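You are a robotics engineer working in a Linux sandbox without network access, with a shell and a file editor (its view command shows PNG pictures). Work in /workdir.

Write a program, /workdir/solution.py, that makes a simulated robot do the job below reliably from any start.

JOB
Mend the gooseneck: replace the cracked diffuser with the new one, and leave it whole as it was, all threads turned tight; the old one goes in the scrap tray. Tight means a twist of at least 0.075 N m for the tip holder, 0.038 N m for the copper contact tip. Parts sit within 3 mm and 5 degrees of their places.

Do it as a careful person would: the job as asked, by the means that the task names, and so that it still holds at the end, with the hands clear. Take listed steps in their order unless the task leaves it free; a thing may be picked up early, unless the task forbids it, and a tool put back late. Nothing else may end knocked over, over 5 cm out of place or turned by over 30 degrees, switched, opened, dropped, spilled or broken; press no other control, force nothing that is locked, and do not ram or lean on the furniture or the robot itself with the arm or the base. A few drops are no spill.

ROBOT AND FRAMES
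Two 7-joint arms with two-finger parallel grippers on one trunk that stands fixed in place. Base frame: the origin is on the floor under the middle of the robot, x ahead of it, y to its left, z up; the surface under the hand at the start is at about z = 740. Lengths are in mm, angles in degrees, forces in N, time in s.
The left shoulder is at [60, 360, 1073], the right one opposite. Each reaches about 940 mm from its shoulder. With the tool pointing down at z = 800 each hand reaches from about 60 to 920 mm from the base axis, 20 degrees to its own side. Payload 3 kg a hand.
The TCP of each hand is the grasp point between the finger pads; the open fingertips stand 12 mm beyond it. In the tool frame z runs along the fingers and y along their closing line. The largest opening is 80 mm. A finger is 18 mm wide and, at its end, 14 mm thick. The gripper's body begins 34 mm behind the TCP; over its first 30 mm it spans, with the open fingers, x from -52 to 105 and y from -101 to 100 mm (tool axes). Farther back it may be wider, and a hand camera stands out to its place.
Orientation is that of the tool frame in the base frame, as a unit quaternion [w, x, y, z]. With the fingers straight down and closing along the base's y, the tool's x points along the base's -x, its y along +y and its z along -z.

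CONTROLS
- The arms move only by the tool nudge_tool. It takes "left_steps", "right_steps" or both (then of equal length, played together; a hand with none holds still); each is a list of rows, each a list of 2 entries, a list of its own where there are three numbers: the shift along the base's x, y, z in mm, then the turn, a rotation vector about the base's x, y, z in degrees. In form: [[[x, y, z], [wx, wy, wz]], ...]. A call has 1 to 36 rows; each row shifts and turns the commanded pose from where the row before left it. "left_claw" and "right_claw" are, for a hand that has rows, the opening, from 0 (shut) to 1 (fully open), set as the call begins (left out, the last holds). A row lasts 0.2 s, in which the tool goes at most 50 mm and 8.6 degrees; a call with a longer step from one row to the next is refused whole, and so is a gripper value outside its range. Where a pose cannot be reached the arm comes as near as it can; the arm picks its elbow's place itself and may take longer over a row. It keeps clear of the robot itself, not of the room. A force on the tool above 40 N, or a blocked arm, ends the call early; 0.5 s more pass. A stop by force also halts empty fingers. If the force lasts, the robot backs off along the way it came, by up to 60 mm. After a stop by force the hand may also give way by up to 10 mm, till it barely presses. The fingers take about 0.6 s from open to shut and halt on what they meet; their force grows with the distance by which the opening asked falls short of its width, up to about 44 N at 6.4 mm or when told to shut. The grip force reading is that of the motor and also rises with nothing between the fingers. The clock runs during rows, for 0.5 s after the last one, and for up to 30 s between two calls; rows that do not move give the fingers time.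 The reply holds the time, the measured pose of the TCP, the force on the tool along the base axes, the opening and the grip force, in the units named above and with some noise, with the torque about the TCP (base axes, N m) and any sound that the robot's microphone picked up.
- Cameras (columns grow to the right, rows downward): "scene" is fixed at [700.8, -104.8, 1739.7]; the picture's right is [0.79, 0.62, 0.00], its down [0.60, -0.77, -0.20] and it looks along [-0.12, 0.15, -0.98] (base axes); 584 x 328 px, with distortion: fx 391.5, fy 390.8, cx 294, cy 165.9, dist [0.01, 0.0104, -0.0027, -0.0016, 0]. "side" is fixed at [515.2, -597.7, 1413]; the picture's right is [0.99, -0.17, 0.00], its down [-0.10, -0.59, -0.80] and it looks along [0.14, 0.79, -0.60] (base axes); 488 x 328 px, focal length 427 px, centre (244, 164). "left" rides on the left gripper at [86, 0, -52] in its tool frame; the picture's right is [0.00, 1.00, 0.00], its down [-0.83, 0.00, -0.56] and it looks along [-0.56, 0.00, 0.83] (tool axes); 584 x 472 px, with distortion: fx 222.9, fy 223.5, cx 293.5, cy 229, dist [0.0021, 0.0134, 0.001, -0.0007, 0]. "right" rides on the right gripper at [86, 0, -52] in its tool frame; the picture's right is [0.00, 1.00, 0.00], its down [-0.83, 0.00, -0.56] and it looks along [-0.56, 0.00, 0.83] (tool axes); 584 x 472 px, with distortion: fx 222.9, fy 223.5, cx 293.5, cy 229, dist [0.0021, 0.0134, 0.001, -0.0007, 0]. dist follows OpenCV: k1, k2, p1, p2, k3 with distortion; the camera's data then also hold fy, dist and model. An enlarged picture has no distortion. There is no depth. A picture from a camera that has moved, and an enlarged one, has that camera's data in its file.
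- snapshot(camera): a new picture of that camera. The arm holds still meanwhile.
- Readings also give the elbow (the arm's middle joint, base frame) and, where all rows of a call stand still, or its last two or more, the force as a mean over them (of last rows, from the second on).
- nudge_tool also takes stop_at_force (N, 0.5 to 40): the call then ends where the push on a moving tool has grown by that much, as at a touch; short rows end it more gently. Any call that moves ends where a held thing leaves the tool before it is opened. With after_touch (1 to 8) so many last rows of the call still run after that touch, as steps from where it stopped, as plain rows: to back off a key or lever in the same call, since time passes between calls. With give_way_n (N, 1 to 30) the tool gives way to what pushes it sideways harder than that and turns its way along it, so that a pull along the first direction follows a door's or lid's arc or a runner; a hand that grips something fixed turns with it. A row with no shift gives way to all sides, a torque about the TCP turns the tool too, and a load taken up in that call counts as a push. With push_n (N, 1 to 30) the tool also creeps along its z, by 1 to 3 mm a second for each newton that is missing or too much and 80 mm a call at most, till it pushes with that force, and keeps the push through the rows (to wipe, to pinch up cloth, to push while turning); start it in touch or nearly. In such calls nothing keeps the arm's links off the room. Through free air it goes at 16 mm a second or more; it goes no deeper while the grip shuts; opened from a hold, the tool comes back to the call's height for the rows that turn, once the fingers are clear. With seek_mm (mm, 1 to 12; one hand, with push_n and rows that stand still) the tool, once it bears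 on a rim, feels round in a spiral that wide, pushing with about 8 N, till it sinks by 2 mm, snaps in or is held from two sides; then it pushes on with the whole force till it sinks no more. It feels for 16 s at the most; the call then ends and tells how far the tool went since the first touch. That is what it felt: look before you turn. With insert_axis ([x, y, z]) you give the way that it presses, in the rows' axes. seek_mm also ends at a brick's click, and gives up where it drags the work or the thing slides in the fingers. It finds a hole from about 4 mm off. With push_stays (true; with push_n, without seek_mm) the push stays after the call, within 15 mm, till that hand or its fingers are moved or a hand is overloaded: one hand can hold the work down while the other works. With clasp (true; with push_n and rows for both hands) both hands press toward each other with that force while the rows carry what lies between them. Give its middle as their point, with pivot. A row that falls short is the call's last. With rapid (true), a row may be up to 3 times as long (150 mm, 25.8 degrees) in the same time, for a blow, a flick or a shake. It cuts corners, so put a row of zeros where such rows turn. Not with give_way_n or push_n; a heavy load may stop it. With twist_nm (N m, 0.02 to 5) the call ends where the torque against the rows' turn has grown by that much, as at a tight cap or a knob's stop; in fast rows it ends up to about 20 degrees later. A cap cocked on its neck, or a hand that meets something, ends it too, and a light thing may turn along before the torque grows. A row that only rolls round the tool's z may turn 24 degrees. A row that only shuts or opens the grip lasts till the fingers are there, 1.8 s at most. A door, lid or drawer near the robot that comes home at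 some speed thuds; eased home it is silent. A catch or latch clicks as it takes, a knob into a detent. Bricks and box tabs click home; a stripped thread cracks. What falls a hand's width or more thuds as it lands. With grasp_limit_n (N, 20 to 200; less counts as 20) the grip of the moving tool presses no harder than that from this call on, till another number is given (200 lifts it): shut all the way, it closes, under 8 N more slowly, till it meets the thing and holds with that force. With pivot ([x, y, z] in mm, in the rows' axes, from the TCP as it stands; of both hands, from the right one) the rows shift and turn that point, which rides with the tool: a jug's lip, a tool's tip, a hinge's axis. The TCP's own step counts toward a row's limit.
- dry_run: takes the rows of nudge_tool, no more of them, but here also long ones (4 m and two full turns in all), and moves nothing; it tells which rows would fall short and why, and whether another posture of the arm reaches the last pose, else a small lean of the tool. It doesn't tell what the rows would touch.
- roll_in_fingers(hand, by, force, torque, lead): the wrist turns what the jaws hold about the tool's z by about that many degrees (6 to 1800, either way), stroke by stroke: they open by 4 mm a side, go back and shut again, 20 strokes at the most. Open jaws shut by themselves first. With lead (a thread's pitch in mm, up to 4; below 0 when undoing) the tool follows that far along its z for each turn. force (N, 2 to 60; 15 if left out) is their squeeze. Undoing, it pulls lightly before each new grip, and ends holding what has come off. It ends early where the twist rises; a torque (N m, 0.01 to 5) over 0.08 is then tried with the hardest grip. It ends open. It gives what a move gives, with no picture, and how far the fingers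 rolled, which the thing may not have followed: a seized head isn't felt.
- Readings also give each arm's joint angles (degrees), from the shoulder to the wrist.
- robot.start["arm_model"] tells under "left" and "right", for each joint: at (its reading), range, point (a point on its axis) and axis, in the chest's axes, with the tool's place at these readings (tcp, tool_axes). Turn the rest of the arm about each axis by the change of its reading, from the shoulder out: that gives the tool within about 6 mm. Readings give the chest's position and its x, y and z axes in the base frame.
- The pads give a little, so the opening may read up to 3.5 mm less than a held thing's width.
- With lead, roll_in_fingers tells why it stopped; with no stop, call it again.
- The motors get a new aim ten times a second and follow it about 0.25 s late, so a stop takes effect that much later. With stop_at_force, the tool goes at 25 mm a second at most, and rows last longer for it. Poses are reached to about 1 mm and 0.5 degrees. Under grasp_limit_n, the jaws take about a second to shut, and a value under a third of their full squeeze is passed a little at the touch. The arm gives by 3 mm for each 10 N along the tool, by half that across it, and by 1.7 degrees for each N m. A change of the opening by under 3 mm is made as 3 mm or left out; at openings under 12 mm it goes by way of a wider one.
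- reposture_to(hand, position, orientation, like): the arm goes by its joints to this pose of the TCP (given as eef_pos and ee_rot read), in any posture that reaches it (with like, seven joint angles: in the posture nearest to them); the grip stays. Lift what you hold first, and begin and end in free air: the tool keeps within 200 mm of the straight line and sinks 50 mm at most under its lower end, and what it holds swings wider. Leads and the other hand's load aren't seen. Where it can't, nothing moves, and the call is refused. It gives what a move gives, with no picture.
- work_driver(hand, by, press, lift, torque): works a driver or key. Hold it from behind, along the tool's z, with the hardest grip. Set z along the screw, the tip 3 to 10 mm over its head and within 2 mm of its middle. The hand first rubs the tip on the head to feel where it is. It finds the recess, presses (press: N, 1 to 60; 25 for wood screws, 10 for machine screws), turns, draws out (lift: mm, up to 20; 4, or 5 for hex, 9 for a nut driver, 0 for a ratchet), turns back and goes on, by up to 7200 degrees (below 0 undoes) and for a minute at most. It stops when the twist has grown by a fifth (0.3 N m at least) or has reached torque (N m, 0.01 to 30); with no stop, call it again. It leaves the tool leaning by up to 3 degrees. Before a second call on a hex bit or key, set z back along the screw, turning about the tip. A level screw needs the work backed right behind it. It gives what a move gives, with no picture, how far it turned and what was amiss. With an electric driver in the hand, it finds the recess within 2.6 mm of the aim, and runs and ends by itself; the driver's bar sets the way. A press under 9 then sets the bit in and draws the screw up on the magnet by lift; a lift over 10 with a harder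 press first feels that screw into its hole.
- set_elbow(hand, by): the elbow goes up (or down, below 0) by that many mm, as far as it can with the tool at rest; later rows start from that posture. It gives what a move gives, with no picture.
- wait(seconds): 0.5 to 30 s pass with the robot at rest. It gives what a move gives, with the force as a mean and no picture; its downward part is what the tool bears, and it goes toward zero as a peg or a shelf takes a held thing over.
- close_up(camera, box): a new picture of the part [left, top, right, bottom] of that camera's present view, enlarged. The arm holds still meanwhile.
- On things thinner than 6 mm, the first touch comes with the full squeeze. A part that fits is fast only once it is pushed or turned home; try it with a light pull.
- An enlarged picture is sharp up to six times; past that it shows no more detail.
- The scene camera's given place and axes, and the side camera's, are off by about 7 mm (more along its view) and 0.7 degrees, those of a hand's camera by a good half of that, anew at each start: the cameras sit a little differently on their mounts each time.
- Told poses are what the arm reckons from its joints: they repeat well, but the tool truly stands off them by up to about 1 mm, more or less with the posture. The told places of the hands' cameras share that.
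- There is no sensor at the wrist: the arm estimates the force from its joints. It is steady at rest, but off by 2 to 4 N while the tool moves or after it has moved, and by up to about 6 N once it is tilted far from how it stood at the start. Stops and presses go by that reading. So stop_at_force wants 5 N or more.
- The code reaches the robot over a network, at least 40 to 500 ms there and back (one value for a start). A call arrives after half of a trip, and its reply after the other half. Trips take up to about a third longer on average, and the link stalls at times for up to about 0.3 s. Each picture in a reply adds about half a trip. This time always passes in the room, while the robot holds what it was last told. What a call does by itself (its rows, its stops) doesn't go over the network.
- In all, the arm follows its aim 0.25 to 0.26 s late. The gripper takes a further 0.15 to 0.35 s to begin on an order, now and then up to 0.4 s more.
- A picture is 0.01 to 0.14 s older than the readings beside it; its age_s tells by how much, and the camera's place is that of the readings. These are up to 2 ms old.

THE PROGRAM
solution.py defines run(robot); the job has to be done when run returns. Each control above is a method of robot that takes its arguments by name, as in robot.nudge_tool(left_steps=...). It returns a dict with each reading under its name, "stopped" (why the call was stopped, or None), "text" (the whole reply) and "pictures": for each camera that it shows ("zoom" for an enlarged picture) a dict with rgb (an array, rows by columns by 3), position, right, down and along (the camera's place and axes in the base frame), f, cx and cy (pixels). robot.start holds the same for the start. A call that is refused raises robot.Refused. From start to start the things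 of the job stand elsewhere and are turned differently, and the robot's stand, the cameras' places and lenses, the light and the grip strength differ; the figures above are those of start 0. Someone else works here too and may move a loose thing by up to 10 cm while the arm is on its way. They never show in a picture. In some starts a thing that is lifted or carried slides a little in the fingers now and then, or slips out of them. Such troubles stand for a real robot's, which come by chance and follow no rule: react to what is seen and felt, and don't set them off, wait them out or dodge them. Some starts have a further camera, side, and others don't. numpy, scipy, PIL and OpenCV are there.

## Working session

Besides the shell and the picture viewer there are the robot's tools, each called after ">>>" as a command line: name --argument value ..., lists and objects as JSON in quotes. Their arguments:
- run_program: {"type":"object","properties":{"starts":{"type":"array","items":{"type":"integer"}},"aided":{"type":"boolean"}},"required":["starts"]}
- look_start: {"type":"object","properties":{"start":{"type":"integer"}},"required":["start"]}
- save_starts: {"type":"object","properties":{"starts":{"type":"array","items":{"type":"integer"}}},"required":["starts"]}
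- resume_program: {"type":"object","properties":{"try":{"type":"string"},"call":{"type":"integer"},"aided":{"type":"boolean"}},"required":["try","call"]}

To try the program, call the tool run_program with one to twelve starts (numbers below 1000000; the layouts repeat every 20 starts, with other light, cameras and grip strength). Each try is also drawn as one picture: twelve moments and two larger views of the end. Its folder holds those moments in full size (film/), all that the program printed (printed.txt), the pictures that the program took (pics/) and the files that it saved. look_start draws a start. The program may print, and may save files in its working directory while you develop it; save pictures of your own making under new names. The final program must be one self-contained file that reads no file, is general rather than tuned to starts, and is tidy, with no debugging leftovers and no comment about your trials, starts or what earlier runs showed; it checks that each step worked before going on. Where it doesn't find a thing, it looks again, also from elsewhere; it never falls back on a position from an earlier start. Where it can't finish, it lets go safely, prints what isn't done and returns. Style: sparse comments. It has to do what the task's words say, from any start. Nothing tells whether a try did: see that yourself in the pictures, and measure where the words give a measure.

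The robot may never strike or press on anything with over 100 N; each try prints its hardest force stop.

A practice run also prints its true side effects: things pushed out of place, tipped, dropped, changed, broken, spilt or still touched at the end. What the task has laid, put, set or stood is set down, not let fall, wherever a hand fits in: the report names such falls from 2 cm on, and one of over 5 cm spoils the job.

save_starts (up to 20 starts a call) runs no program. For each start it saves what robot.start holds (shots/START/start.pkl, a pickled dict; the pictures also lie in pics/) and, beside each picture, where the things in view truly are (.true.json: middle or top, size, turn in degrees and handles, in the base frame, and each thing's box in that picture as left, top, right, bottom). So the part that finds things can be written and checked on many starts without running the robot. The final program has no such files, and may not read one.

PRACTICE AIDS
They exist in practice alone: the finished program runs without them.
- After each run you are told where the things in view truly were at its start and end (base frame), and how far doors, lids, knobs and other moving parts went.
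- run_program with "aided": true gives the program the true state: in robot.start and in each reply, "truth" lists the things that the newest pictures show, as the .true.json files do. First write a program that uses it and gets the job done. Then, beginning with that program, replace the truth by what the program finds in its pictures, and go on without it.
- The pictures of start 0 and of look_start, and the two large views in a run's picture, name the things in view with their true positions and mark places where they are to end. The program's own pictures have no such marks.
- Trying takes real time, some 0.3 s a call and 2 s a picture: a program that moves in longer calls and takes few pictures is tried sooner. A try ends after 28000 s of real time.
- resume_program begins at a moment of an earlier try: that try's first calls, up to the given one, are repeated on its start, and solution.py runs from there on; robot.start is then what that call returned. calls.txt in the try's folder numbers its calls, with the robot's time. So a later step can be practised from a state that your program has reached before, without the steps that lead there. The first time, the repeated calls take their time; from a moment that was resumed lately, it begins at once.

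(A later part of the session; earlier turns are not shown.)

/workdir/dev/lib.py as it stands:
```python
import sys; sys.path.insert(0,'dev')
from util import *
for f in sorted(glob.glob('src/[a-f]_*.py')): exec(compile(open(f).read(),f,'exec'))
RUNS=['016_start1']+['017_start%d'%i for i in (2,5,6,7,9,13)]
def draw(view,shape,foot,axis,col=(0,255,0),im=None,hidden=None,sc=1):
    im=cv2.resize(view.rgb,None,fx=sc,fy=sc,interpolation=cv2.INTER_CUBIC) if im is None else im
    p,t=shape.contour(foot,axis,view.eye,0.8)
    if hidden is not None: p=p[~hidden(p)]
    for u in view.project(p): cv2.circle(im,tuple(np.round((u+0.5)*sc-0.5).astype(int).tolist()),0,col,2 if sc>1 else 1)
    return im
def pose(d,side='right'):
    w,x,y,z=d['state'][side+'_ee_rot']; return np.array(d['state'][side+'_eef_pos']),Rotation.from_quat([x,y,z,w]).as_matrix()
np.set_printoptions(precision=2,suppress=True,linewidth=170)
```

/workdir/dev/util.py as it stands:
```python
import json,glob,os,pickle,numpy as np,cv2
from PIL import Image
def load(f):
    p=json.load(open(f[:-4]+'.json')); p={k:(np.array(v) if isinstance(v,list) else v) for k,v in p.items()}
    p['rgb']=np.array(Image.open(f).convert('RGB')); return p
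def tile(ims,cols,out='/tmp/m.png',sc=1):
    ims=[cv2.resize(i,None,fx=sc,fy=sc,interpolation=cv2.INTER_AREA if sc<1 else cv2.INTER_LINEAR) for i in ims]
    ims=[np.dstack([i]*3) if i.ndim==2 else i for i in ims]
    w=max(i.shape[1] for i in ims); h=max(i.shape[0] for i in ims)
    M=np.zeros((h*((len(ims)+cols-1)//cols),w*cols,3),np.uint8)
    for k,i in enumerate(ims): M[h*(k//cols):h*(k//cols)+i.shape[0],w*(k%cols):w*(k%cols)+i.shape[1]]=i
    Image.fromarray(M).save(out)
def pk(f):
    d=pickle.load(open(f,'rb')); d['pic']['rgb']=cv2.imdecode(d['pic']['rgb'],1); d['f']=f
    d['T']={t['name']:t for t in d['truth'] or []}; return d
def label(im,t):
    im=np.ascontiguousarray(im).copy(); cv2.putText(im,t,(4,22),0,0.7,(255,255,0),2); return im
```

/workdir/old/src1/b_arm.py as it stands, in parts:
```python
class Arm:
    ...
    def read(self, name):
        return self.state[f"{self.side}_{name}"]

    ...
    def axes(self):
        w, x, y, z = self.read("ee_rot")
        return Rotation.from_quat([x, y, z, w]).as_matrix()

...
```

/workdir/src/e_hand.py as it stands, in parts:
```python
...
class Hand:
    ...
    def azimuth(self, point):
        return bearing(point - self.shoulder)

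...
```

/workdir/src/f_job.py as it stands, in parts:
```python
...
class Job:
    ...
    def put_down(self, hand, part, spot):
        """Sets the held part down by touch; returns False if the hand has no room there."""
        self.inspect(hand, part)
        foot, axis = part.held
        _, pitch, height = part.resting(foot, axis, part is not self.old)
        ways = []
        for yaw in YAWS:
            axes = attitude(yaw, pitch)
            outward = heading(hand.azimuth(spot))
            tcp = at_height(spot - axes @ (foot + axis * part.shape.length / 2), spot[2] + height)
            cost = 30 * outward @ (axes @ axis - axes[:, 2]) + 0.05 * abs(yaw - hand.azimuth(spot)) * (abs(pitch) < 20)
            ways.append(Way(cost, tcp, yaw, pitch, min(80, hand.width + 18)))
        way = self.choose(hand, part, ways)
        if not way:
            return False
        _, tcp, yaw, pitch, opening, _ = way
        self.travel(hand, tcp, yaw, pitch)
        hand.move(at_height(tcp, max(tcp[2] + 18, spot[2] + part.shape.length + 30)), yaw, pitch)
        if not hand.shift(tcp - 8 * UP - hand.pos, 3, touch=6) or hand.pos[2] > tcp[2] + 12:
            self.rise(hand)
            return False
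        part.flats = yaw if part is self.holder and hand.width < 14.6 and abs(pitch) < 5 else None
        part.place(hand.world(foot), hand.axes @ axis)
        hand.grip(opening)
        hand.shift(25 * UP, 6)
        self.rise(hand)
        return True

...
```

```bash
cd /workdir && cat dev/mock.py dev/drop.py dev/spy2.py dev/build.sh dev/lg.sh
```

```text
"""Kinematic mock: real code paths, vision results overridden by a toy world."""
exec(open('dev/lib.py').read())
import random, copy, builtins
class Refused(Exception): pass
class Mock:
    Refused=Refused
    def __init__(s,n,seed,pdrop):
        s.start=pickle.load(open(f'shots/{n}/start.pkl','rb')); s.rng=random.Random(seed); s.pdrop=pdrop; s.n=0; s.drops=0; s.pushed=None; s.sweeps=0
        T={}
        for f in glob.glob(f'shots/{n}/pics/*.true.json'):
            for t in json.load(open(f))['things']: T[t['name']]=t
        s.T=T; s.post=at_height(np.array(T['copper gas nozzle']['centre'],float),0) if 'copper gas nozzle' in T else np.array([660.,-60,0])
        new=np.array(T['new diffuser']['centre'],float) if 'new diffuser' in T else s.post+[50,-150,0]
        s.things={'nozzle':[s.post+837*UP,UP],'tip holder':[s.post+879.5*UP,UP],'cracked diffuser':[s.post+855.5*UP,UP],'new diffuser':[at_height(new,740),UP]}
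        s.h={}
        for side in('left','right'):
            w,x,y,z=s.start[side+'_ee_rot']; s.h[side]=dict(p=np.array(s.start[side+'_eef_pos']),R=Rotation.from_quat([x,y,z,w]).as_matrix(),w=80,held=None,yaw=0.)
    def reply(s,text='',stopped=None,**k):
        s.n+=1; r=dict(text=text,stopped=stopped,pictures={},**k)
        for side,h in s.h.items():
            x,y,z,w=Rotation.from_matrix(h['R']).as_quat(); sg=1 if side=='right' else -1
            r.update({side+'_eef_pos':h['p'].tolist(),side+'_ee_rot':[w,x,y,z],side+'_grip_width':h['w'],side+'_joint angles':[0,0,0,0,0,0,-sg*h['yaw']]})
        return r
    def part(s,name): return [p for p in s.job.parts if p.name==name][0]
    def bottom(s,name):
        foot,axis=s.things[name]; p=s.part(name)
        return foot[2]+p.lowest(axis[2]), (740+p.seat+(4 if name=='tip holder' else 0) if apart(foot,s.post)<3 else 740+4*(s.job.tray.room(foot)>0))
    def settle(s,name,scatter):
        p=s.part(name); foot,axis=s.things[name]; mid=foot+axis*p.shape.length/2
        if not scatter and apart(foot,s.post)<3: s.things[name]=[s.post+UP*(740+p.seat),UP]; return
        if scatter:
            while True:
                m=mid+np.array([s.rng.gauss(0,45),s.rng.gauss(0,45),0]); a=heading(s.rng.uniform(0,360))
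                ends=np.array([at_height(m+k*a*max(0,p.shape.length/2-p.shape.radius),758) for k in(-1,0,1)])
                if clearance(stand_prisms(s.post,740)[1:]+[s.job.tray,s.job.leaflet],ends)>p.shape.radius: break
            mid=m; axis=s.rng.choice([UP,-UP,a,a,a]) if p.shape is DIFFUSER else a
        if abs(axis[2])>0.9: axis=UP*np.sign(axis[2])
        else: axis=heading(bearing(axis))*np.cos(np.radians(p.slope))-UP*np.sin(np.radians(p.slope))
        foot=mid-axis*p.shape.length/2; s.things[name]=[at_height(foot,s.job.ground(mid)-p.lowest(axis[2])),axis]
    def grip(s,side,v):
        h=s.h[side]
        if v>0:
            if h['held']: s.settle(h['held'][0],False)
            h['held']=None; h['w']=80*v
        elif not h['held']:
            h['w']=0
            for name,(foot,axis) in s.things.items():
                p=s.part(name)
                if np.linalg.norm(foot+axis*np.clip((h['p']-foot)@axis,0,p.shape.length)-h['p'])<13:
                    h['held']=name,(foot-h['p'])@h['R'],axis@h['R']; h['w']=p.width-0.5; break
    def nudge_tool(s,stop_at_force=None,**k):
        side='left' if 'left_steps' in k else 'right'; h=s.h[side]; rows=k[side+'_steps']; assert 1<=len(rows)<=36
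        json.dumps(rows)
        if side+'_claw' in k: assert 0<=k[side+'_claw']<=1; s.grip(side,k[side+'_claw'])
        drop=s.rng.randrange(len(rows)) if h['held'] and not stop_at_force and len(rows)>4 and s.drops<4 and s.rng.random()<s.pdrop else -1
        for i,(d,w) in enumerate(rows):
            assert np.linalg.norm(d)<=50 and np.linalg.norm(w)<=8.6,(d,w)
            h['p']=h['p']+d; h['R']=turn(w)@h['R']; h['yaw']+=wrap(bearing(h['R'][:,1])-90-h['yaw'])
            if h['held']:
                name,f,a=h['held']; s.things[name]=[h['p']+h['R']@f,h['R']@a]
                if i==drop: s.settle(name,True); h['held']=None; h['w']=0; s.drops+=1; return s.reply('the held thing left the tool','x')
                b,g=s.bottom(name)
                if stop_at_force and b<=g: return s.reply('as much as was asked','x')
            elif stop_at_force and h['w']==0 and 900<h['p'][2]<934 and apart(h['p'],s.post)<3: return s.reply('as much as was asked','x')
            elif stop_at_force and h['w']==0 and h['p'][2]<790 and abs(d[2])<0.1:
                for name,(foot,axis) in s.things.items():
                    p=copy.copy(s.part(name)); p.place(foot,axis)
                    if foot[2]<800 and p.obstacle().distance(h['p']+hand_points(0)@h['R'].T).min()<0: s.things[name]=[foot+d,axis]; s.pushed=name
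        if s.pushed: s.settle(s.pushed,False); s.pushed=None; s.sweeps+=1
        return s.reply()
    def dry_run(s,**k): return s.reply()
    def wait(s,seconds): return s.reply()
    def roll_in_fingers(s,hand,by,**k):
        if by<0: s.grip(hand,0); return s.reply(stopped='come off')
        s.grip(hand,0.3); return s.reply(stopped='torque asked for')
    def snapshot(s,camera):
        p=dict(s.start['pictures'][camera]); h=s.h[camera]; H=s.job.hands[camera=='left']
        ax=h['R']@H.lens_axes; p.update(position=h['p']+h['R']@H.lens,right=ax[:,0],down=ax[:,1],along=ax[:,2])
        r=s.reply(); r['pictures']={camera:p}; return r
    def close_up(s,camera,box):
        json.dumps(box); r=s.snapshot(camera); p=r['pictures'][camera]; k=584/(box[2]-box[0])
        p.update(f=p['f']*k,cx=(p['cx']-box[0])*k,cy=(p['cy']-box[1])*k,dist=None); return r
REAL=len(sys.argv)>4
_locate,_refine,_emu=locate,refine,ends_mixed_up
def locate(view,shape,guesses,reach,*a,**k):
    if REAL: _locate(view,shape,guesses[:3],reach,*a,**k)
    if shape is NOZZLE_MOUTH: return M.post+920.5*UP,UP,0.9
    for name,(foot,axis) in M.things.items():
        mid=foot+axis*shape.length/2
        if M.part(name).shape is shape and min(np.linalg.norm(mid-f-a*shape.length/2) for f,a in guesses)<reach+6:
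            M.seen=name
            if shape is DIFFUSER and max(a@axis for f,a in guesses)<0.9: return foot+axis*shape.length,-axis,0.8
            return foot,axis,0.9
    return guesses[0][0],guesses[0][1],0.3
def refine(view,shape,foot,axis,*a,**k): return foot,axis,0.9
def ends_mixed_up(view,foot,axis):
    _emu(view,foot,axis); return abs(axis@unit(view.eye-foot))>0.45 and axis@M.things['new diffuser'][1]<0
Plan.spots=lambda s,part,leaflet,count:[at_height(M.things[part.name][0]+M.things[part.name][1]*part.shape.length/2,s.points[0,0,2])]
Plan.plain=lambda s,spot,r:True
Plan.tray=lambda s:Tray(M.post+[20,270,0],0)
def find_leaflet(plans): return Leaflet(M.post+[290,0,0],0)
_rec=Job.recognise
def rec(job,hand,view,part,foot,axis,share,*a):
    hand.table_tones=np.array([0,0,100. if M.seen=='new diffuser' else -100.]); return _rec(job,hand,view,part,foot,axis,share,*a)
Job.recognise=rec
import time
if os.environ.get('V'):
    _ch=Job.choose
    def ch(job,hand,part,ways):
        t=time.time(); r=_ch(job,hand,part,ways); f,a=M.things[part.name]
        builtins.print(M.n,hand.side[0],part.name,'held' if hand.holding else (f-M.post-740*UP).round(),a.round(2),'->',r and (round(r.cost),(r.tcp-M.post-740*UP).round(),round(r.yaw),r.pitch,r.push.round()),'%.1fs'%(time.time()-t),flush=True); return r
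    Job.choose=ch
for seed in range(int(sys.argv[1]),int(sys.argv[2])):
    M=Mock(seed%20,seed,float(sys.argv[3])); M.seen=None; M.job=job=Job(M); out=[]
    def print(*a): out.append(str(a[0]))
    job.mend(job.steps())
    ok=all(np.linalg.norm(M.things[p.name][0]-M.post-UP*(740+p.seat))<1 for p in(job.nozzle,job.holder,job.new)) and job.tray.room(M.things[job.old.name][0])>0
    builtins.print(seed,'OK' if ok else 'FAIL',M.n,'drops',M.drops,'sweeps',M.sweeps,sorted({o for o in out if 'slipped' not in o and 'mended' not in o}),'' if ok else {n:(t[0]-M.post,t[1]) for n,t in M.things.items()},flush=True)
import random as _rnd
_play = Hand.play
def _dropping(hand, rows, opening=None, touch=None):
    job, part = SPY.job, hand.holding
    if part and touch is None and opening is None and len(rows) > 3 and hand.pos[2] > job.floor + 50 and DROPS[part.name] < 1 + (part is not job.nozzle) and sum(DROPS.values()) < 4:
        k = RNG.randrange(1, len(rows) - 1); at = hand.pos + np.sum([r[0] for r in rows[:k]], 0)
        free = apart(at, job.post) > 15 or at[2] - part.grip > job.floor + (182 if part is job.nozzle else 148)
        if free and RNG.random() < (PNEAR if apart(at, job.post) < 70 else PFAR):
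            DROPS[part.name] += 1; _play(hand, rows[:k]); hand.holding = None; LOG('@@ DROP', part.name, hand.pos - at_height(job.post, job.floor))
            _play(hand, rows[k:k + 2], opening=hand.width + 6); hand.holding = part
            return _play(hand, [STILL] * 3, opening=0)
    return _play(hand, rows, opening, touch)
Hand.play = _dropping
PNEAR, PFAR = 0.5, 0.08
def run(robot):
    global RNG, DROPS
    RNG = _rnd.Random(int(robot.start['pictures']['left']['rgb'].sum())); job = make_job(robot); DROPS = {p.name: 0 for p in job.parts}; guarded(job, job.steps())


import pickle as _pk, time as _time, os as _os, traceback as _tb, builtins as _bi
np.set_printoptions(precision=2, suppress=True, linewidth=200)
_LOG = open('log.txt', 'a', buffering=1)
def LOG(*a): _bi.print(*a, file=_LOG)
def print(*a): LOG("!!!", *a); ("slipped" in str(a[0])) or _bi.print(f"[{SPY.n}]", *a)
SPY = None
class Spy:
    def __init__(s, robot, n=0):
        global SPY; SPY = s
        s._r = robot; s.start = robot.start; s.Refused = robot.Refused; s.n = n; s.truth = {}; s.last = robot.start; s.job = None; s.hook = None; s.pic = None
        s.note(robot.start); _os.makedirs('d', exist_ok=True); _os.makedirs('st', exist_ok=True)
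    def note(s, r):
        for t in r.get('truth') or []: s.truth[t['name']] = t
    def __getattr__(s, name):
        def f(**k):
            if s.hook: s.hook(name, k)
            r = getattr(s._r, name)(**k); s.n += 1; s.note(r)
            if name == 'dry_run': LOG(f'  {s.n} dry', r['text'][:200].replace('\n', ' | '))
            elif 'left_eef_pos' in r:
                s.last = r
                h = 'left' if ('left_steps' in k or k.get('hand') == 'left') else 'right'
                q = r[h + '_ee_rot']; R = Rotation.from_quat([q[1], q[2], q[3], q[0]]).as_matrix(); yaw = bearing(R[:, 1]) - 90
                ex = [l for l in r['text'].split('\n') if not l.startswith(('left_', 'right_', 'clock', 'chest', 'strokes', 'stops so far', 'truth')) and 'joints allow' not in l]
                ex = ' | '.join(ex).replace("the commanded pose now lies on the row's line, as far along as the tool got", '').replace('the force on the tool changed by as much as was asked', 'TOUCH')
                LOG(f"  {s.n} t{r['clock']:.0f} {name[:4]} {h[0]}", ' '.join(f'{a[-5:]}={round(float(b), 2)}' for a, b in k.items() if 'steps' not in a and a != 'hand'), r[h + '_eef_pos'],
                    f"y{wrap(yaw):.1f} p{np.degrees(np.arctan2(R[:,2] @ heading(yaw), -R[2,2])):.1f} F{r[h+'_force']} w{r[h+'_grip_width']} g{r[h+'_gripper_force']:.0f}", ex)
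            for c, p in r['pictures'].items():
                p = dict(p); p['rgb'] = cv2.imencode('.png', p['rgb'])[1]
                s.pic = dict(pic=p, cam=k.get('camera'), truth=r.get('truth'), state={a: b for a, b in s.last.items() if a not in ('pictures', 'arm_model', 'truth', 'text')}, fits=[])
                s.picfile = f'd/{s.n:03d}_{c}.pk'; s.save()
            return r
        return f
    def save(s): _pk.dump(s.pic, open(s.picfile, 'wb'))

def _wrap(obj, name, after=None, before=None):
    old = obj[name] if isinstance(obj, dict) else getattr(obj, name)
    def new(*a, **k):
        if before: before(*a, **k)
        r = old(*a, **k)
        if after: after(r, *a, **k)
        return r
    if isinstance(obj, dict): obj[name] = new
    else: setattr(obj, name, new)
_TN = {'nozzle': 'copper gas nozzle'}
def _tr(part):
    t = SPY.truth.get(_TN.get(part.name, part.name)); return f" TRUE {t['centre']} tilt {t['tilt']}" if t else ''
def _shape(s): return [k for k in ('NOZZLE', 'HOLDER', 'DIFFUSER', 'NOZZLE_MOUTH') if globals()[k] is s][0]
def _loc(r, view, shape, *a, **k):
    SPY.pic['fits'].append((_shape(shape), r, view.eye, view.axes)); SPY.save(); LOG(f'      fit@{SPY.n}', _shape(shape), r[0], r[1], f'{r[2]:.2f}')
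_wrap(globals(), 'locate', _loc)
def _rec(r, job, hand, view, part, foot, axis, share, *a):
    tint = 0
    if share > 0.4:
        o = view.project(part.shape.contour(foot, axis, view.eye)[0]); m = cv2.fillConvexPoly(np.zeros(view.size[::-1], np.uint8), cv2.convexHull(o.astype(np.int32)), 1)
        tint = np.median(view.tones[m > 0], 0) - hand.table_tones
    LOG('      REC', part.name, r, f'{share:.2f}', 'tint', tint, 'foot_h %.1f' % (foot[2] - job.floor), _tr(part))
_wrap(Job, 'recognise', _rec)
_wrap(Job, 'inspect', lambda r, job, hand, part: LOG('      HELD', part.name, r, part.held[0], 'lean %.1f' % righting_pitch(part.held[1]), 'foot-post', hand.world(part.held[0]) - at_height(hand.post, job.floor), _tr(part)))
_wrap(Job, 'choose', lambda r, job, hand, part, ways: LOG('      WAY', hand.side, part.name, r and tuple(r)))
_wrap(Job, 'calibrate', lambda r, job, hand: LOG('      CAL', hand.side, hand.post, hand.mount, 'floor %.2f' % job.floor))
_wrap(Job, 'survey', lambda r, job: LOG('      SURVEY', job.post, job.tray.centre, job.leaflet and (job.leaflet.centre, job.leaflet.yaw)))
_wrap(Job, 'offer', lambda r, job, hand, part, yaw: LOG('      OFFER', part.name, r))
def _ud(r, view, foot, axis):
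    middle = foot + axis * DIFFUSER.length / 2; ray = unit(view.eye - middle); out = axis * np.sign(axis @ ray)
    face, _, bore = refine(view, BORE, middle + out * DIFFUSER.length / 2, out, slides(across(ray), 0.3) + slides([ray], 1), reaches=(6, 3))
    LOG('      ENDS', r, 'cos %.2f bore %.2f chamfer %.2f' % (out @ ray, bore, refine(view, CHAMFER, face + 0.5 * out, out, slides(across(ray), 0.02), reaches=(3,))[2]), _tr(SPY.job.new))
_wrap(globals(), 'ends_mixed_up', _ud)
_wrap(Job, 'measure_tray', lambda r, job, hand: LOG('      TRAY', job.tray.centre, job.tray.yaw))
def _dump(job, step, subject):
    names = [w for w, s, u in job.steps() if s == step and u is subject]
    LOG('=== STEP', SPY.n, names or step.__name__)
    st = dict(job={k: getattr(job, k) for k in ('floor', 'post', 'bad_spots')}, tray=job.tray and (job.tray.centre, job.tray.yaw), leaflet=job.leaflet and (job.leaflet.centre, job.leaflet.yaw),
              hands=[{k: getattr(h, k) for k in ('mount', 'post', 'table_tones')} for h in job.hands], parts=[{k: getattr(p, k) for k in ('foot', 'axis', 'last_seen', 'flats')} for p in job.parts], start=START)
    _pk.dump(st, open(f'st/{SPY.n:03d}.pk', 'wb'))
_wrap(Job, 'attempt', before=_dump)
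START = None
def make_job(robot, resume=None):
    global START
    if resume is None:
        START = {k: robot.start[k] for k in ('chest position', 'arm_model')}; START['pictures'] = {c: robot.start['pictures'][c] for c in ('left', 'right')}
        START['first'] = {k: v for k, v in robot.start.items() if k not in ('pictures', 'truth')}
        job = Job(Spy(robot))
    else:
        st = _pk.load(open(f'/workdir/runs/{resume[0]}/st/{resume[1]:03d}.pk', 'rb')); START = st['start']
        spy = Spy(robot, resume[1]); now = robot.start; spy.start = dict(START['first'], pictures=START['pictures'])
        job = Job(spy); job.__dict__.update(st['job']); job.tray = Tray(*st['tray']); job.leaflet = st['leaflet'] and Leaflet(*st['leaflet'])
        if 'left_eef_pos' not in now: now = spy.wait(seconds=0.5)
        for h, s in zip(job.hands, st['hands']): h.__dict__.update(s); h.note(now)
        for p, s in zip(job.parts, st['parts']): p.__dict__.update(s)
    SPY.job = job
    return job
def guarded(job, steps):
    try: job.mend(steps)
    except Exception as e: LOG(_tb.format_exc()); print('CRASH', repr(e)[:100])
def run(robot):
    job = make_job(robot); guarded(job, job.steps())
#!/bin/bash
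cd /workdir; cat src/[a-f]_*.py dev/spy2.py "$@" > solution.py; python -c "import ast;ast.parse(open('solution.py').read())"; python -m pyflakes solution.py 2>/dev/null | grep -v redefin
#!/bin/bash
# usage: lg.sh run from to  : compact log between call numbers
awk -v a=$2 -v b=$3 '{ if (match($0,/^  [0-9]+ /)) n=$1+0; if (n>=a && n<=b) print }' /workdir/runs/$1/log.txt | grep -v -e ' dry every' -e '^      fit@' | sed -e 's/np.float64//g; s/array//g; s/nudg //; s/the commanded pose is now the measured one//; s/  */ /g; s/\([0-9]\.[0-9][0-9]\)[0-9]*/\1/g; s/tint \[[^]]*\]//; s/stopped in row/row/; s/(right hand)//; s/(left hand)//' | cut -c1-${4:-170}
```

```bash
cd /workdir && nproc && (V=1 timeout 500 python dev/mock.py 3 4 0.25 | cut -c1-200 | head -70)
```

```text
2
36 r nozzle [ 0.  0. 97.] [0. 0. 1.] -> (21, array([  0.,  -0., 156.]), 0, 0, array([0., 0., 0.])) 0.1s
56 r tip holder [  0.   0. 140.] [0. 0. 1.] -> (18, array([  0.,  -0., 156.]), -20, 0, array([0., 0., 0.])) 0.1s
68 r tip holder held [0. 0. 1.] -> (1, array([-125., -100.,   16.]), 30, np.float64(0.0), array([0., 0., 0.])) 0.1s
77 l cracked diffuser [  0.   0. 116.] [0. 0. 1.] -> (12, array([  0.,  -0., 132.]), 0, 0, array([0., 0., 0.])) 0.1s
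90 l cracked diffuser held [0. 0. 1.] -> (15, array([ 20., 270.,  21.]), -70, np.float64(0.0), array([0., 0., 0.])) 0.1s
99 l cracked diffuser [-28. 256.  28.] [-0. -0. -1.] -> None 0.3s
99 r cracked diffuser [-28. 256.  28.] [-0. -0. -1.] -> None 0.0s
99 l cracked diffuser [-28. 256.  28.] [-0. -0. -1.] -> None 12.7s
99 r cracked diffuser [-28. 256.  28.] [-0. -0. -1.] -> None 1.1s
107 r new diffuser [ -14. -162.    0.] [0. 0. 1.] -> (1, array([ -14., -162.,   16.]), 20, 0, array([0., 0., 0.])) 0.1s
125 r new diffuser [  23. -202.    1.] [0. 0. 1.] -> (1, array([  23., -202.,   17.]), 10, 0, array([0., 0., 0.])) 0.1s
143 r new diffuser [  93. -171.   10.] [ 0.45 -0.9   0.  ] -> (67, array([ 101., -187.,   14.]), -64, 0, array([0., 0., 0.])) 0.1s
155 r new diffuser held [0.94 0.34 0.  ] -> (-17, array([ -31., -176.,   14.]), 190, np.float64(0.0), array([0., 0., 0.])) 0.1s
165 r new diffuser [ -13. -173.   10.] [-0.98 -0.17  0.  ] -> (61, array([ -31., -176.,   14.]), 10, 0, array([0., 0., 0.])) 0.1s
177 r new diffuser held [-0.94 -0.34  0.  ] -> (-29, array([ -31., -176.,   14.]), 10, np.float64(0.0), array([0., 0., 0.])) 0.1s
187 r new diffuser [ -13. -173.   10.] [-0.98 -0.17  0.  ] -> (61, array([ -31., -176.,   14.]), 10, 0, array([0., 0., 0.])) 0.1s
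199 r new diffuser held [-0.94 -0.34  0.  ] -> (-29, array([ -31., -176.,   14.]), 10, np.float64(0.0), array([0., 0., 0.])) 0.1s
209 r new diffuser [ -13. -173.   10.] [-0.98 -0.17  0.  ] -> (61, array([ -31., -176.,   14.]), 10, 0, array([0., 0., 0.])) 0.1s
221 r new diffuser held [-0.94 -0.34  0.  ] -> (-29, array([ -31., -176.,   14.]), 10, np.float64(0.0), array([0., 0., 0.])) 0.1s
231 r new diffuser [ -13. -173.   10.] [-0.98 -0.17  0.  ] -> (61, array([ -31., -176.,   14.]), 10, 0, array([0., 0., 0.])) 0.1s
243 r new diffuser held [-0.94 -0.34  0.  ] -> (-29, array([ -31., -176.,   14.]), 10, np.float64(0.0), array([0., 0., 0.])) 0.1s
253 r new diffuser [ -13. -173.   10.] [-0.98 -0.17  0.  ] -> (61, array([ -31., -176.,   14.]), 10, 0, array([0., 0., 0.])) 0.1s
265 r new diffuser held [-0.94 -0.34  0.  ] -> (-29, array([ -31., -176.,   14.]), 10, np.float64(0.0), array([0., 0., 0.])) 0.1s
275 r new diffuser [ -13. -173.   10.] [-0.98 -0.17  0.  ] -> (61, array([ -31., -176.,   14.]), 10, 0, array([0., 0., 0.])) 0.1s
287 r new diffuser held [-0.94 -0.34  0.  ] -> (-29, array([ -31., -176.,   14.]), 10, np.float64(0.0), array([0., 0., 0.])) 0.1s
297 r new diffuser [ -13. -173.   10.] [-0.98 -0.17  0.  ] -> (61, array([ -31., -176.,   14.]), 10, 0, array([0., 0., 0.])) 0.1s
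309 r new diffuser held [-0.94 -0.34  0.  ] -> (-29, array([ -31., -176.,   14.]), 10, np.float64(0.0), array([0., 0., 0.])) 0.1s
319 r new diffuser [ -13. -173.   10.] [-0.98 -0.17  0.  ] -> (61, array([ -31., -176.,   14.]), 10, 0, array([0., 0., 0.])) 0.1s
331 r new diffuser held [-0.94 -0.34  0.  ] -> (-29, array([ -31., -176.,   14.]), 10, np.float64(0.0), array([0., 0., 0.])) 0.1s
341 r new diffuser [ -13. -173.   10.] [-0.98 -0.17  0.  ] -> (61, array([ -31., -176.,   14.]), 10, 0, array([0., 0., 0.])) 0.1s
353 r new diffuser held [-0.94 -0.34  0.  ] -> (-29, array([ -31., -176.,   14.]), 10, np.float64(0.0), array([0., 0., 0.])) 0.1s
363 r new diffuser [ -13. -173.   10.] [-0.98 -0.17  0.  ] -> (61, array([ -31., -176.,   14.]), 10, 0, array([0., 0., 0.])) 0.1s
375 r new diffuser held [-0.94 -0.34  0.  ] -> (-29, array([ -31., -176.,   14.]), 10, np.float64(0.0), array([0., 0., 0.])) 0.1s
385 r new diffuser [ -13. -173.   10.] [-0.98 -0.17  0.  ] -> (61, array([ -31., -176.,   14.]), 10, 0, array([0., 0., 0.])) 0.1s
397 r new diffuser held [-0.94 -0.34  0.  ] -> (-29, array([ -31., -176.,   14.]), 10, np.float64(0.0), array([0., 0., 0.])) 0.1s
407 r new diffuser [ -13. -173.   10.] [-0.98 -0.17  0.  ] -> (64, array([ -31., -176.,   14.]), 190, 0, array([0., 0., 0.])) 0.1s
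419 r new diffuser held [0.94 0.34 0.  ] -> (-17, array([ -31., -176.,   14.]), 190, np.float64(0.0), array([0., 0., 0.])) 0.1s
429 r new diffuser [ -13. -173.   10.] [-0.98 -0.17  0.  ] -> (64, array([ -31., -176.,   14.]), 190, 0, array([0., 0., 0.])) 0.1s
441 r new diffuser held [0.94 0.34 0.  ] -> (-17, array([ -31., -176.,   14.]), 190, np.float64(0.0), array([0., 0., 0.])) 0.1s
451 r new diffuser [ -13. -173.   10.] [-0.98 -0.17  0.  ] -> (64, array([ -31., -176.,   14.]), 190, 0, array([0., 0., 0.])) 0.1s
463 r new diffuser held [0.94 0.34 0.  ] -> (-17, array([ -31., -176.,   14.]), 190, np.float64(0.0), array([0., 0., 0.])) 0.1s
473 r new diffuser [ -13. -173.   10.] [-0.98 -0.17  0.  ] -> (64, array([ -31., -176.,   14.]), 190, 0, array([0., 0., 0.])) 0.1s
485 r new diffuser held [0.94 0.34 0.  ] -> (-17, array([ -31., -176.,   14.]), 190, np.float64(0.0), array([0., 0., 0.])) 0.1s
495 r new diffuser [ -13. -173.   10.] [-0.98 -0.17  0.  ] -> (64, array([ -31., -176.,   14.]), 190, 0, array([0., 0., 0.])) 0.1s
507 r new diffuser held [0.94 0.34 0.  ] -> (-17, array([ -31., -176.,   14.]), 190, np.float64(0.0), array([0., 0., 0.])) 0.1s
517 r new diffuser [ -13. -173.   10.] [-0.98 -0.17  0.  ] -> (64, array([ -31., -176.,   14.]), 190, 0, array([0., 0., 0.])) 0.1s
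529 r new diffuser held [0.94 0.34 0.  ] -> (-17, array([ -31., -176.,   14.]), 190, np.float64(0.0), array([0., 0., 0.])) 0.1s
539 r new diffuser [ -13. -173.   10.] [-0.98 -0.17  0.  ] -> (64, array([ -31., -176.,   14.]), 190, 0, array([0., 0., 0.])) 0.1s
551 r new diffuser held [0.94 0.34 0.  ] -> (-17, array([ -31., -176.,   14.]), 190, np.float64(0.0), array([0., 0., 0.])) 0.1s
561 r new diffuser [ -13. -173.   10.] [-0.98 -0.17  0.  ] -> (64, array([ -31., -176.,   14.]), 190, 0, array([0., 0., 0.])) 0.1s
573 r new diffuser held [0.94 0.34 0.  ] -> (-17, array([ -31., -176.,   14.]), 190, np.float64(0.0), array([0., 0., 0.])) 0.1s
583 r new diffuser [ -13. -173.   10.] [-0.98 -0.17  0.  ] -> (64, array([ -31., -176.,   14.]), 190, 0, array([0., 0., 0.])) 0.1s
595 r new diffuser held [0.94 0.34 0.  ] -> (-17, array([ -31., -176.,   14.]), 190, np.float64(0.0), array([0., 0., 0.])) 0.1s
605 r new diffuser [ -13. -173.   10.] [-0.98 -0.17  0.  ] -> (64, array([ -31., -176.,   14.]), 190, 0, array([0., 0., 0.])) 0.1s
617 r new diffuser held [0.94 0.34 0.  ] -> (-17, array([ -31., -176.,   14.]), 190, np.float64(0.0), array([0., 0., 0.])) 0.1s
627 r new diffuser [ -13. -173.   10.] [-0.98 -0.17  0.  ] -> (64, array([ -31., -176.,   14.]), 190, 0, array([0., 0., 0.])) 0.1s
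639 r new diffuser held [0.94 0.34 0.  ] -> (-17, array([ -31., -176.,   14.]), 190, np.float64(0.0), array([0., 0., 0.])) 0.1s
649 r new diffuser [ -13. -173.   10.] [-0.98 -0.17  0.  ] -> (64, array([ -31., -176.,   14.]), 190, 0, array([0., 0., 0.])) 0.1s
661 r new diffuser held [0.94 0.34 0.  ] -> (-17, array([ -31., -176.,   14.]), 190, np.float64(0.0), array([0., 0., 0.])) 0.1s
671 r new diffuser [ -13. -173.   10.] [-0.98 -0.17  0.  ] -> (71, array([ -31., -176.,   16.]), 10, 16, array([0., 0., 0.])) 0.1s
683 r new diffuser held [-0.9  -0.33  0.28] -> (-37, array([ -31., -176.,   16.]), 10, np.float64(16.0), array([0., 0., 0.])) 0.1s
693 r new diffuser [ -13. -173.   10.] [-0.98 -0.17  0.  ] -> (71, array([ -31., -176.,   16.]), 10, 16, array([0., 0., 0.])) 0.1s
705 r new diffuser held [-0.9  -0.33  0.28] -> (-37, array([ -31., -176.,   16.]), 10, np.float64(16.0), array([0., 0., 0.])) 0.1s
715 r new diffuser [ -13. -173.   10.] [-0.98 -0.17  0.  ] -> (71, array([ -31., -176.,   16.]), 10, 16, array([0., 0., 0.])) 0.1s
727 r new diffuser held [-0.9  -0.33  0.28] -> (-37, array([ -31., -176.,   16.]), 10, np.float64(16.0), array([0., 0., 0.])) 0.1s
737 r new diffuser [ -13. -173.   10.] [-0.98 -0.17  0.  ] -> (71, array([ -31., -176.,   16.]), 10, 16, array([0., 0., 0.])) 0.1s
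749 r new diffuser held [-0.9  -0.33  0.28] -> (-37, array([ -31., -176.,   16.]), 10, np.float64(16.0), array([0., 0., 0.])) 0.1s
759 r new diffuser [ -13. -173.   10.] [-0.98 -0.17  0.  ] -> (71, array([ -31., -176.,   16.]), 10, 16, array([0., 0., 0.])) 0.1s
771 r new diffuser held [-0.9  -0.33  0.28] -> (-37, array([ -31., -176.,   16.]), 10, np.float64(16.0), array([0., 0., 0.])) 0.1s
781 r new diffuser [ -13. -173.   10.] [-0.98 -0.17  0.  ] -> (71, array([ -31., -176.,   16.]), 10, 16, array([0., 0., 0.])) 0.1s
```

```bash
cd /workdir && python - <<'E'
import re
p='src/f_job.py'; s=open(p).read()
s=s.replace("""            cost = 30 * outward @ (axes @ axis - axes[:, 2]) + 0.05 * abs(yaw - hand.azimuth(spot)) * (abs(pitch) < 20)
""","""            cost = 40 * abs(outward @ (axes @ axis - axes[:, 2]) + 0.25) + 0.05 * abs(yaw - hand.azimuth(spot)) * (abs(pitch) < 20)
""")
open(p,'w').write(s)
E
cat dev/lib.py; (timeout 550 python dev/mock.py 0 10 0.25 | cut -c1-300 > /tmp/m1.txt &  timeout 550 python dev/mock.py 10 20 0.25 | cut -c1-300 > /tmp/m2.txt; wait); cat /tmp/m1.txt /tmp/m2.txt
```

```text
import sys; sys.path.insert(0,'dev')
from util import *
for f in sorted(glob.glob('src/[a-f]_*.py')): exec(compile(open(f).read(),f,'exec'))
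RUNS=['016_start1']+['017_start%d'%i for i in (2,5,6,7,9,13)]
def draw(view,shape,foot,axis,col=(0,255,0),im=None,hidden=None,sc=1):
    im=cv2.resize(view.rgb,None,fx=sc,fy=sc,interpolation=cv2.INTER_CUBIC) if im is None else im
    p,t=shape.contour(foot,axis,view.eye,0.8)
    if hidden is not None: p=p[~hidden(p)]
    for u in view.project(p): cv2.circle(im,tuple(np.round((u+0.5)*sc-0.5).astype(int).tolist()),0,col,2 if sc>1 else 1)
    return im
def pose(d,side='right'):
    w,x,y,z=d['state'][side+'_ee_rot']; return np.array(d['state'][side+'_eef_pos']),Rotation.from_quat([x,y,z,w]).as_matrix()
np.set_printoptions(precision=2,suppress=True,linewidth=170)
0 OK 185 drops 0 sweeps 0 [] 
1 OK 331 drops 4 sweeps 0 [] 
2 OK 300 drops 4 sweeps 0 [] 
3 FAIL 260 drops 4 sweeps 0 ['Not done: push the nozzle home; see that the cracked diffuser is still in the tray.', 'no hand can get at the nozzle'] {'nozzle': (array([109.8 ,  66.37, 753.45]), array([-0.99,  0.16,  0.  ])), 'tip holder': (array([  0. ,   0. , 879.5]), array([0., 0., 1.])), 'cracked
4 OK 290 drops 4 sweeps 0 [] 
10 OK 300 drops 4 sweeps 0 [] 
11 OK 282 drops 4 sweeps 0 [] 
12 OK 322 drops 4 sweeps 0 [] 
13 OK 333 drops 4 sweeps 0 [] 
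```

```bash
cd /workdir && export OMP_NUM_THREADS=1 OPENBLAS_NUM_THREADS=1; (time V=1 timeout 280 python dev/mock.py 5 6 0.25 | cut -c1-200 > /tmp/m1.txt &  V=1 timeout 280 python dev/mock.py 14 15 0.25 | cut -c1-200 > /tmp/m2.txt; wait); head -40 /tmp/m1.txt; head -40 /tmp/m2.txt
```

```text
36 r nozzle [ 0.  0. 97.] [0. 0. 1.] -> (21, array([ -0.,  -0., 156.]), 0, 0, array([0., 0., 0.])) 0.1s
49 r nozzle held [0. 0. 1.] -> (10, array([ -75., -200.,   59.]), 20, np.float64(0.0), array([0., 0., 0.])) 0.1s
57 r tip holder [  0.   0. 140.] [0. 0. 1.] -> (18, array([ -0.,  -0., 156.]), 20, 0, array([0., 0., 0.])) 0.1s
69 r tip holder held [0. 0. 1.] -> (11, array([  50., -300.,   16.]), 10, np.float64(0.0), array([0., 0., 0.])) 0.1s
81 l cracked diffuser [  0.   0. 116.] [0. 0. 1.] -> (12, array([ -0.,  -0., 132.]), 0, 0, array([0., 0., 0.])) 0.1s
100 l cracked diffuser [-22.  10.  18.] [-0.96 -0.27  0.  ] -> None 0.0s
100 r cracked diffuser [-22.  10.  18.] [-0.96 -0.27  0.  ] -> None 0.0s
101 l cracked diffuser [-22.  10.  18.] [-0.96 -0.27  0.  ] -> (64, array([-29., -26.,  34.]), -150, -52, array([-21.,  52.,   0.])) 5.7s
115 l cracked diffuser [-22.  10.  18.] [-0.96 -0.27  0.  ] -> None 0.0s
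115 r cracked diffuser [-22.  10.  18.] [-0.96 -0.27  0.  ] -> None 0.0s
116 l cracked diffuser [-22.  10.  18.] [-0.96 -0.27  0.  ] -> (64, array([-29., -26.,  34.]), -150, -52, array([-21.,  52.,   0.])) 5.6s
130 l cracked diffuser [-22.  10.  18.] [-0.96 -0.27  0.  ] -> None 0.0s
130 r cracked diffuser [-22.  10.  18.] [-0.96 -0.27  0.  ] -> None 0.0s
131 l cracked diffuser [-22.  10.  18.] [-0.96 -0.27  0.  ] -> (64, array([-29., -26.,  34.]), -150, -52, array([-21.,  52.,   0.])) 5.7s
145 l cracked diffuser [-22.  10.  18.] [-0.96 -0.27  0.  ] -> None 0.0s
145 r cracked diffuser [-22.  10.  18.] [-0.96 -0.27  0.  ] -> None 0.0s
146 l cracked diffuser [-22.  10.  18.] [-0.96 -0.27  0.  ] -> (64, array([-29., -26.,  34.]), -150, -52, array([-21.,  52.,   0.])) 5.6s
160 l cracked diffuser [-22.  10.  18.] [-0.96 -0.27  0.  ] -> None 0.0s
160 r cracked diffuser [-22.  10.  18.] [-0.96 -0.27  0.  ] -> None 0.0s
161 l cracked diffuser [-22.  10.  18.] [-0.96 -0.27  0.  ] -> (64, array([-29., -26.,  34.]), -150, -52, array([-21.,  52.,   0.])) 5.7s
175 l cracked diffuser [-22.  10.  18.] [-0.96 -0.27  0.  ] -> None 0.0s
175 r cracked diffuser [-22.  10.  18.] [-0.96 -0.27  0.  ] -> None 0.0s
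176 l cracked diffuser [-22.  10.  18.] [-0.96 -0.27  0.  ] -> (64, array([-29., -26.,  34.]), -150, -52, array([-21.,  52.,   0.])) 5.5s
190 l cracked diffuser [-22.  10.  18.] [-0.96 -0.27  0.  ] -> None 0.0s
190 r cracked diffuser [-22.  10.  18.] [-0.96 -0.27  0.  ] -> None 0.0s
191 l cracked diffuser [-22.  10.  18.] [-0.96 -0.27  0.  ] -> (64, array([-29., -26.,  34.]), -150, -52, array([-21.,  52.,   0.])) 5.6s
205 l cracked diffuser [-22.  10.  18.] [-0.96 -0.27  0.  ] -> None 0.0s
205 r cracked diffuser [-22.  10.  18.] [-0.96 -0.27  0.  ] -> None 0.0s
206 l cracked diffuser [-22.  10.  18.] [-0.96 -0.27  0.  ] -> (64, array([-29., -26.,  34.]), -150, -52, array([-21.,  52.,   0.])) 5.7s
220 l cracked diffuser [-22.  10.  18.] [-0.96 -0.27  0.  ] -> None 0.0s
220 r cracked diffuser [-22.  10.  18.] [-0.96 -0.27  0.  ] -> None 0.0s
221 l cracked diffuser [-22.  10.  18.] [-0.96 -0.27  0.  ] -> (64, array([-29., -26.,  34.]), -150, -52, array([-21.,  52.,   0.])) 5.6s
235 l cracked diffuser [-22.  10.  18.] [-0.96 -0.27  0.  ] -> None 0.0s
235 r cracked diffuser [-22.  10.  18.] [-0.96 -0.27  0.  ] -> None 0.0s
236 l cracked diffuser [-22.  10.  18.] [-0.96 -0.27  0.  ] -> (64, array([-29., -26.,  34.]), -150, -52, array([-21.,  52.,   0.])) 5.6s
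250 l cracked diffuser [-22.  10.  18.] [-0.96 -0.27  0.  ] -> None 0.0s
250 r cracked diffuser [-22.  10.  18.] [-0.96 -0.27  0.  ] -> None 0.0s
251 l cracked diffuser [-22.  10.  18.] [-0.96 -0.27  0.  ] -> (64, array([-29., -26.,  34.]), -150, -52, array([-21.,  52.,   0.])) 5.4s
265 l cracked diffuser [-22.  10.  18.] [-0.96 -0.27  0.  ] -> None 0.0s
265 r cracked diffuser [-22.  10.  18.] [-0.96 -0.27  0.  ] -> None 0.0s
36 r nozzle [ 0.  0. 97.] [0. 0. 1.] -> (21, array([  0.,  -0., 156.]), 0, 0, array([0., 0., 0.])) 0.1s
54 r tip holder [  0.   0. 140.] [0. 0. 1.] -> (18, array([  0.,  -0., 156.]), 20, 0, array([0., 0., 0.])) 0.1s
66 r tip holder held [0. 0. 1.] -> (11, array([-100., -150.,   16.]), 10, np.float64(0.0), array([0., 0., 0.])) 0.1s
76 l cracked diffuser [  0.   0. 116.] [0. 0. 1.] -> None 0.1s
77 r cracked diffuser [  0.   0. 116.] [0. 0. 1.] -> (12, array([  0.,  -0., 132.]), 20, 0, array([0., 0., 0.])) 0.1s
99 l cracked diffuser [-76.  59.  24.] [-0. -0. -1.] -> (22, array([-76.,  59.,  17.]), 0, 15, array([0., 0., 0.])) 0.2s
116 l cracked diffuser [-48.  87.  24.] [-0. -0. -1.] -> None 0.1s
116 r cracked diffuser [-48.  87.  24.] [-0. -0. -1.] -> None 0.1s
117 l cracked diffuser [-48.  87.  24.] [-0. -0. -1.] -> (20, array([-48.,  59.,  26.]), 0, 32, array([ 0., 96.,  0.])) 5.7s
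131 l cracked diffuser [-48.  87.  24.] [-0. -0. -1.] -> None 0.1s
131 r cracked diffuser [-48.  87.  24.] [-0. -0. -1.] -> None 0.1s
132 l cracked diffuser [-48.  87.  24.] [-0. -0. -1.] -> (20, array([-48.,  59.,  26.]), 0, 32, array([ 0., 96.,  0.])) 5.7s
146 l cracked diffuser [-48.  87.  24.] [-0. -0. -1.] -> None 0.1s
146 r cracked diffuser [-48.  87.  24.] [-0. -0. -1.] -> None 0.1s
147 l cracked diffuser [-48.  87.  24.] [-0. -0. -1.] -> (20, array([-48.,  59.,  26.]), 0, 32, array([ 0., 96.,  0.])) 5.8s
161 l cracked diffuser [-48.  87.  24.] [-0. -0. -1.] -> None 0.1s
161 r cracked diffuser [-48.  87.  24.] [-0. -0. -1.] -> None 0.1s
162 l cracked diffuser [-48.  87.  24.] [-0. -0. -1.] -> (20, array([-48.,  59.,  26.]), 0, 32, array([ 0., 96.,  0.])) 5.8s
176 l cracked diffuser [-48.  87.  24.] [-0. -0. -1.] -> None 0.1s
176 r cracked diffuser [-48.  87.  24.] [-0. -0. -1.] -> None 0.1s
177 l cracked diffuser [-48.  87.  24.] [-0. -0. -1.] -> (20, array([-48.,  59.,  26.]), 0, 32, array([ 0., 96.,  0.])) 5.8s
191 l cracked diffuser [-48.  87.  24.] [-0. -0. -1.] -> None 0.1s
191 r cracked diffuser [-48.  87.  24.] [-0. -0. -1.] -> None 0.1s
192 l cracked diffuser [-48.  87.  24.] [-0. -0. -1.] -> (20, array([-48.,  59.,  26.]), 0, 32, array([ 0., 96.,  0.])) 5.6s
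206 l cracked diffuser [-48.  87.  24.] [-0. -0. -1.] -> None 0.1s
206 r cracked diffuser [-48.  87.  24.] [-0. -0. -1.] -> None 0.1s
207 l cracked diffuser [-48.  87.  24.] [-0. -0. -1.] -> (20, array([-48.,  59.,  26.]), 0, 32, array([ 0., 96.,  0.])) 5.8s
221 l cracked diffuser [-48.  87.  24.] [-0. -0. -1.] -> None 0.1s
221 r cracked diffuser [-48.  87.  24.] [-0. -0. -1.] -> None 0.1s
222 l cracked diffuser [-48.  87.  24.] [-0. -0. -1.] -> (20, array([-48.,  59.,  26.]), 0, 32, array([ 0., 96.,  0.])) 5.8s
236 l cracked diffuser [-48.  87.  24.] [-0. -0. -1.] -> None 0.1s
236 r cracked diffuser [-48.  87.  24.] [-0. -0. -1.] -> None 0.1s
237 l cracked diffuser [-48.  87.  24.] [-0. -0. -1.] -> (20, array([-48.,  59.,  26.]), 0, 32, array([ 0., 96.,  0.])) 5.6s
251 l cracked diffuser [-48.  87.  24.] [-0. -0. -1.] -> None 0.1s
251 r cracked diffuser [-48.  87.  24.] [-0. -0. -1.] -> None 0.1s
252 l cracked diffuser [-48.  87.  24.] [-0. -0. -1.] -> (20, array([-48.,  59.,  26.]), 0, 32, array([ 0., 96.,  0.])) 5.6s
266 l cracked diffuser [-48.  87.  24.] [-0. -0. -1.] -> None 0.1s
266 r cracked diffuser [-48.  87.  24.] [-0. -0. -1.] -> None 0.1s
267 l cracked diffuser [-48.  87.  24.] [-0. -0. -1.] -> (20, array([-48.,  59.,  26.]), 0, 32, array([ 0., 96.,  0.])) 5.5s
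281 l cracked diffuser [-48.  87.  24.] [-0. -0. -1.] -> None 0.1s
real	4m40.012s
user	4m38.459s
sys	0m0.320s
```

```bash
cd /workdir && sed -i 's/and abs(d\[2\])<0.1:/and abs(d[2])<0.6 and np.hypot(*d[:2])>1:/' dev/mock.py && export OMP_NUM_THREADS=1 OPENBLAS_NUM_THREADS=1; nohup bash -c 'for s in $(seq 5 30); do timeout 240 python dev/mock.py $s $((s+1)) 0.25 | cut -c1-300 || echo $s timeout; done' > /tmp/m1.txt 2>&1 &
cd /workdir; cat dev/drop.py | head -3; dev/build.sh dev/drop.py; wc -l solution.py
```

```text
import random as _rnd
_play = Hand.play
def _dropping(hand, rows, opening=None, touch=None):
1485 solution.py
```

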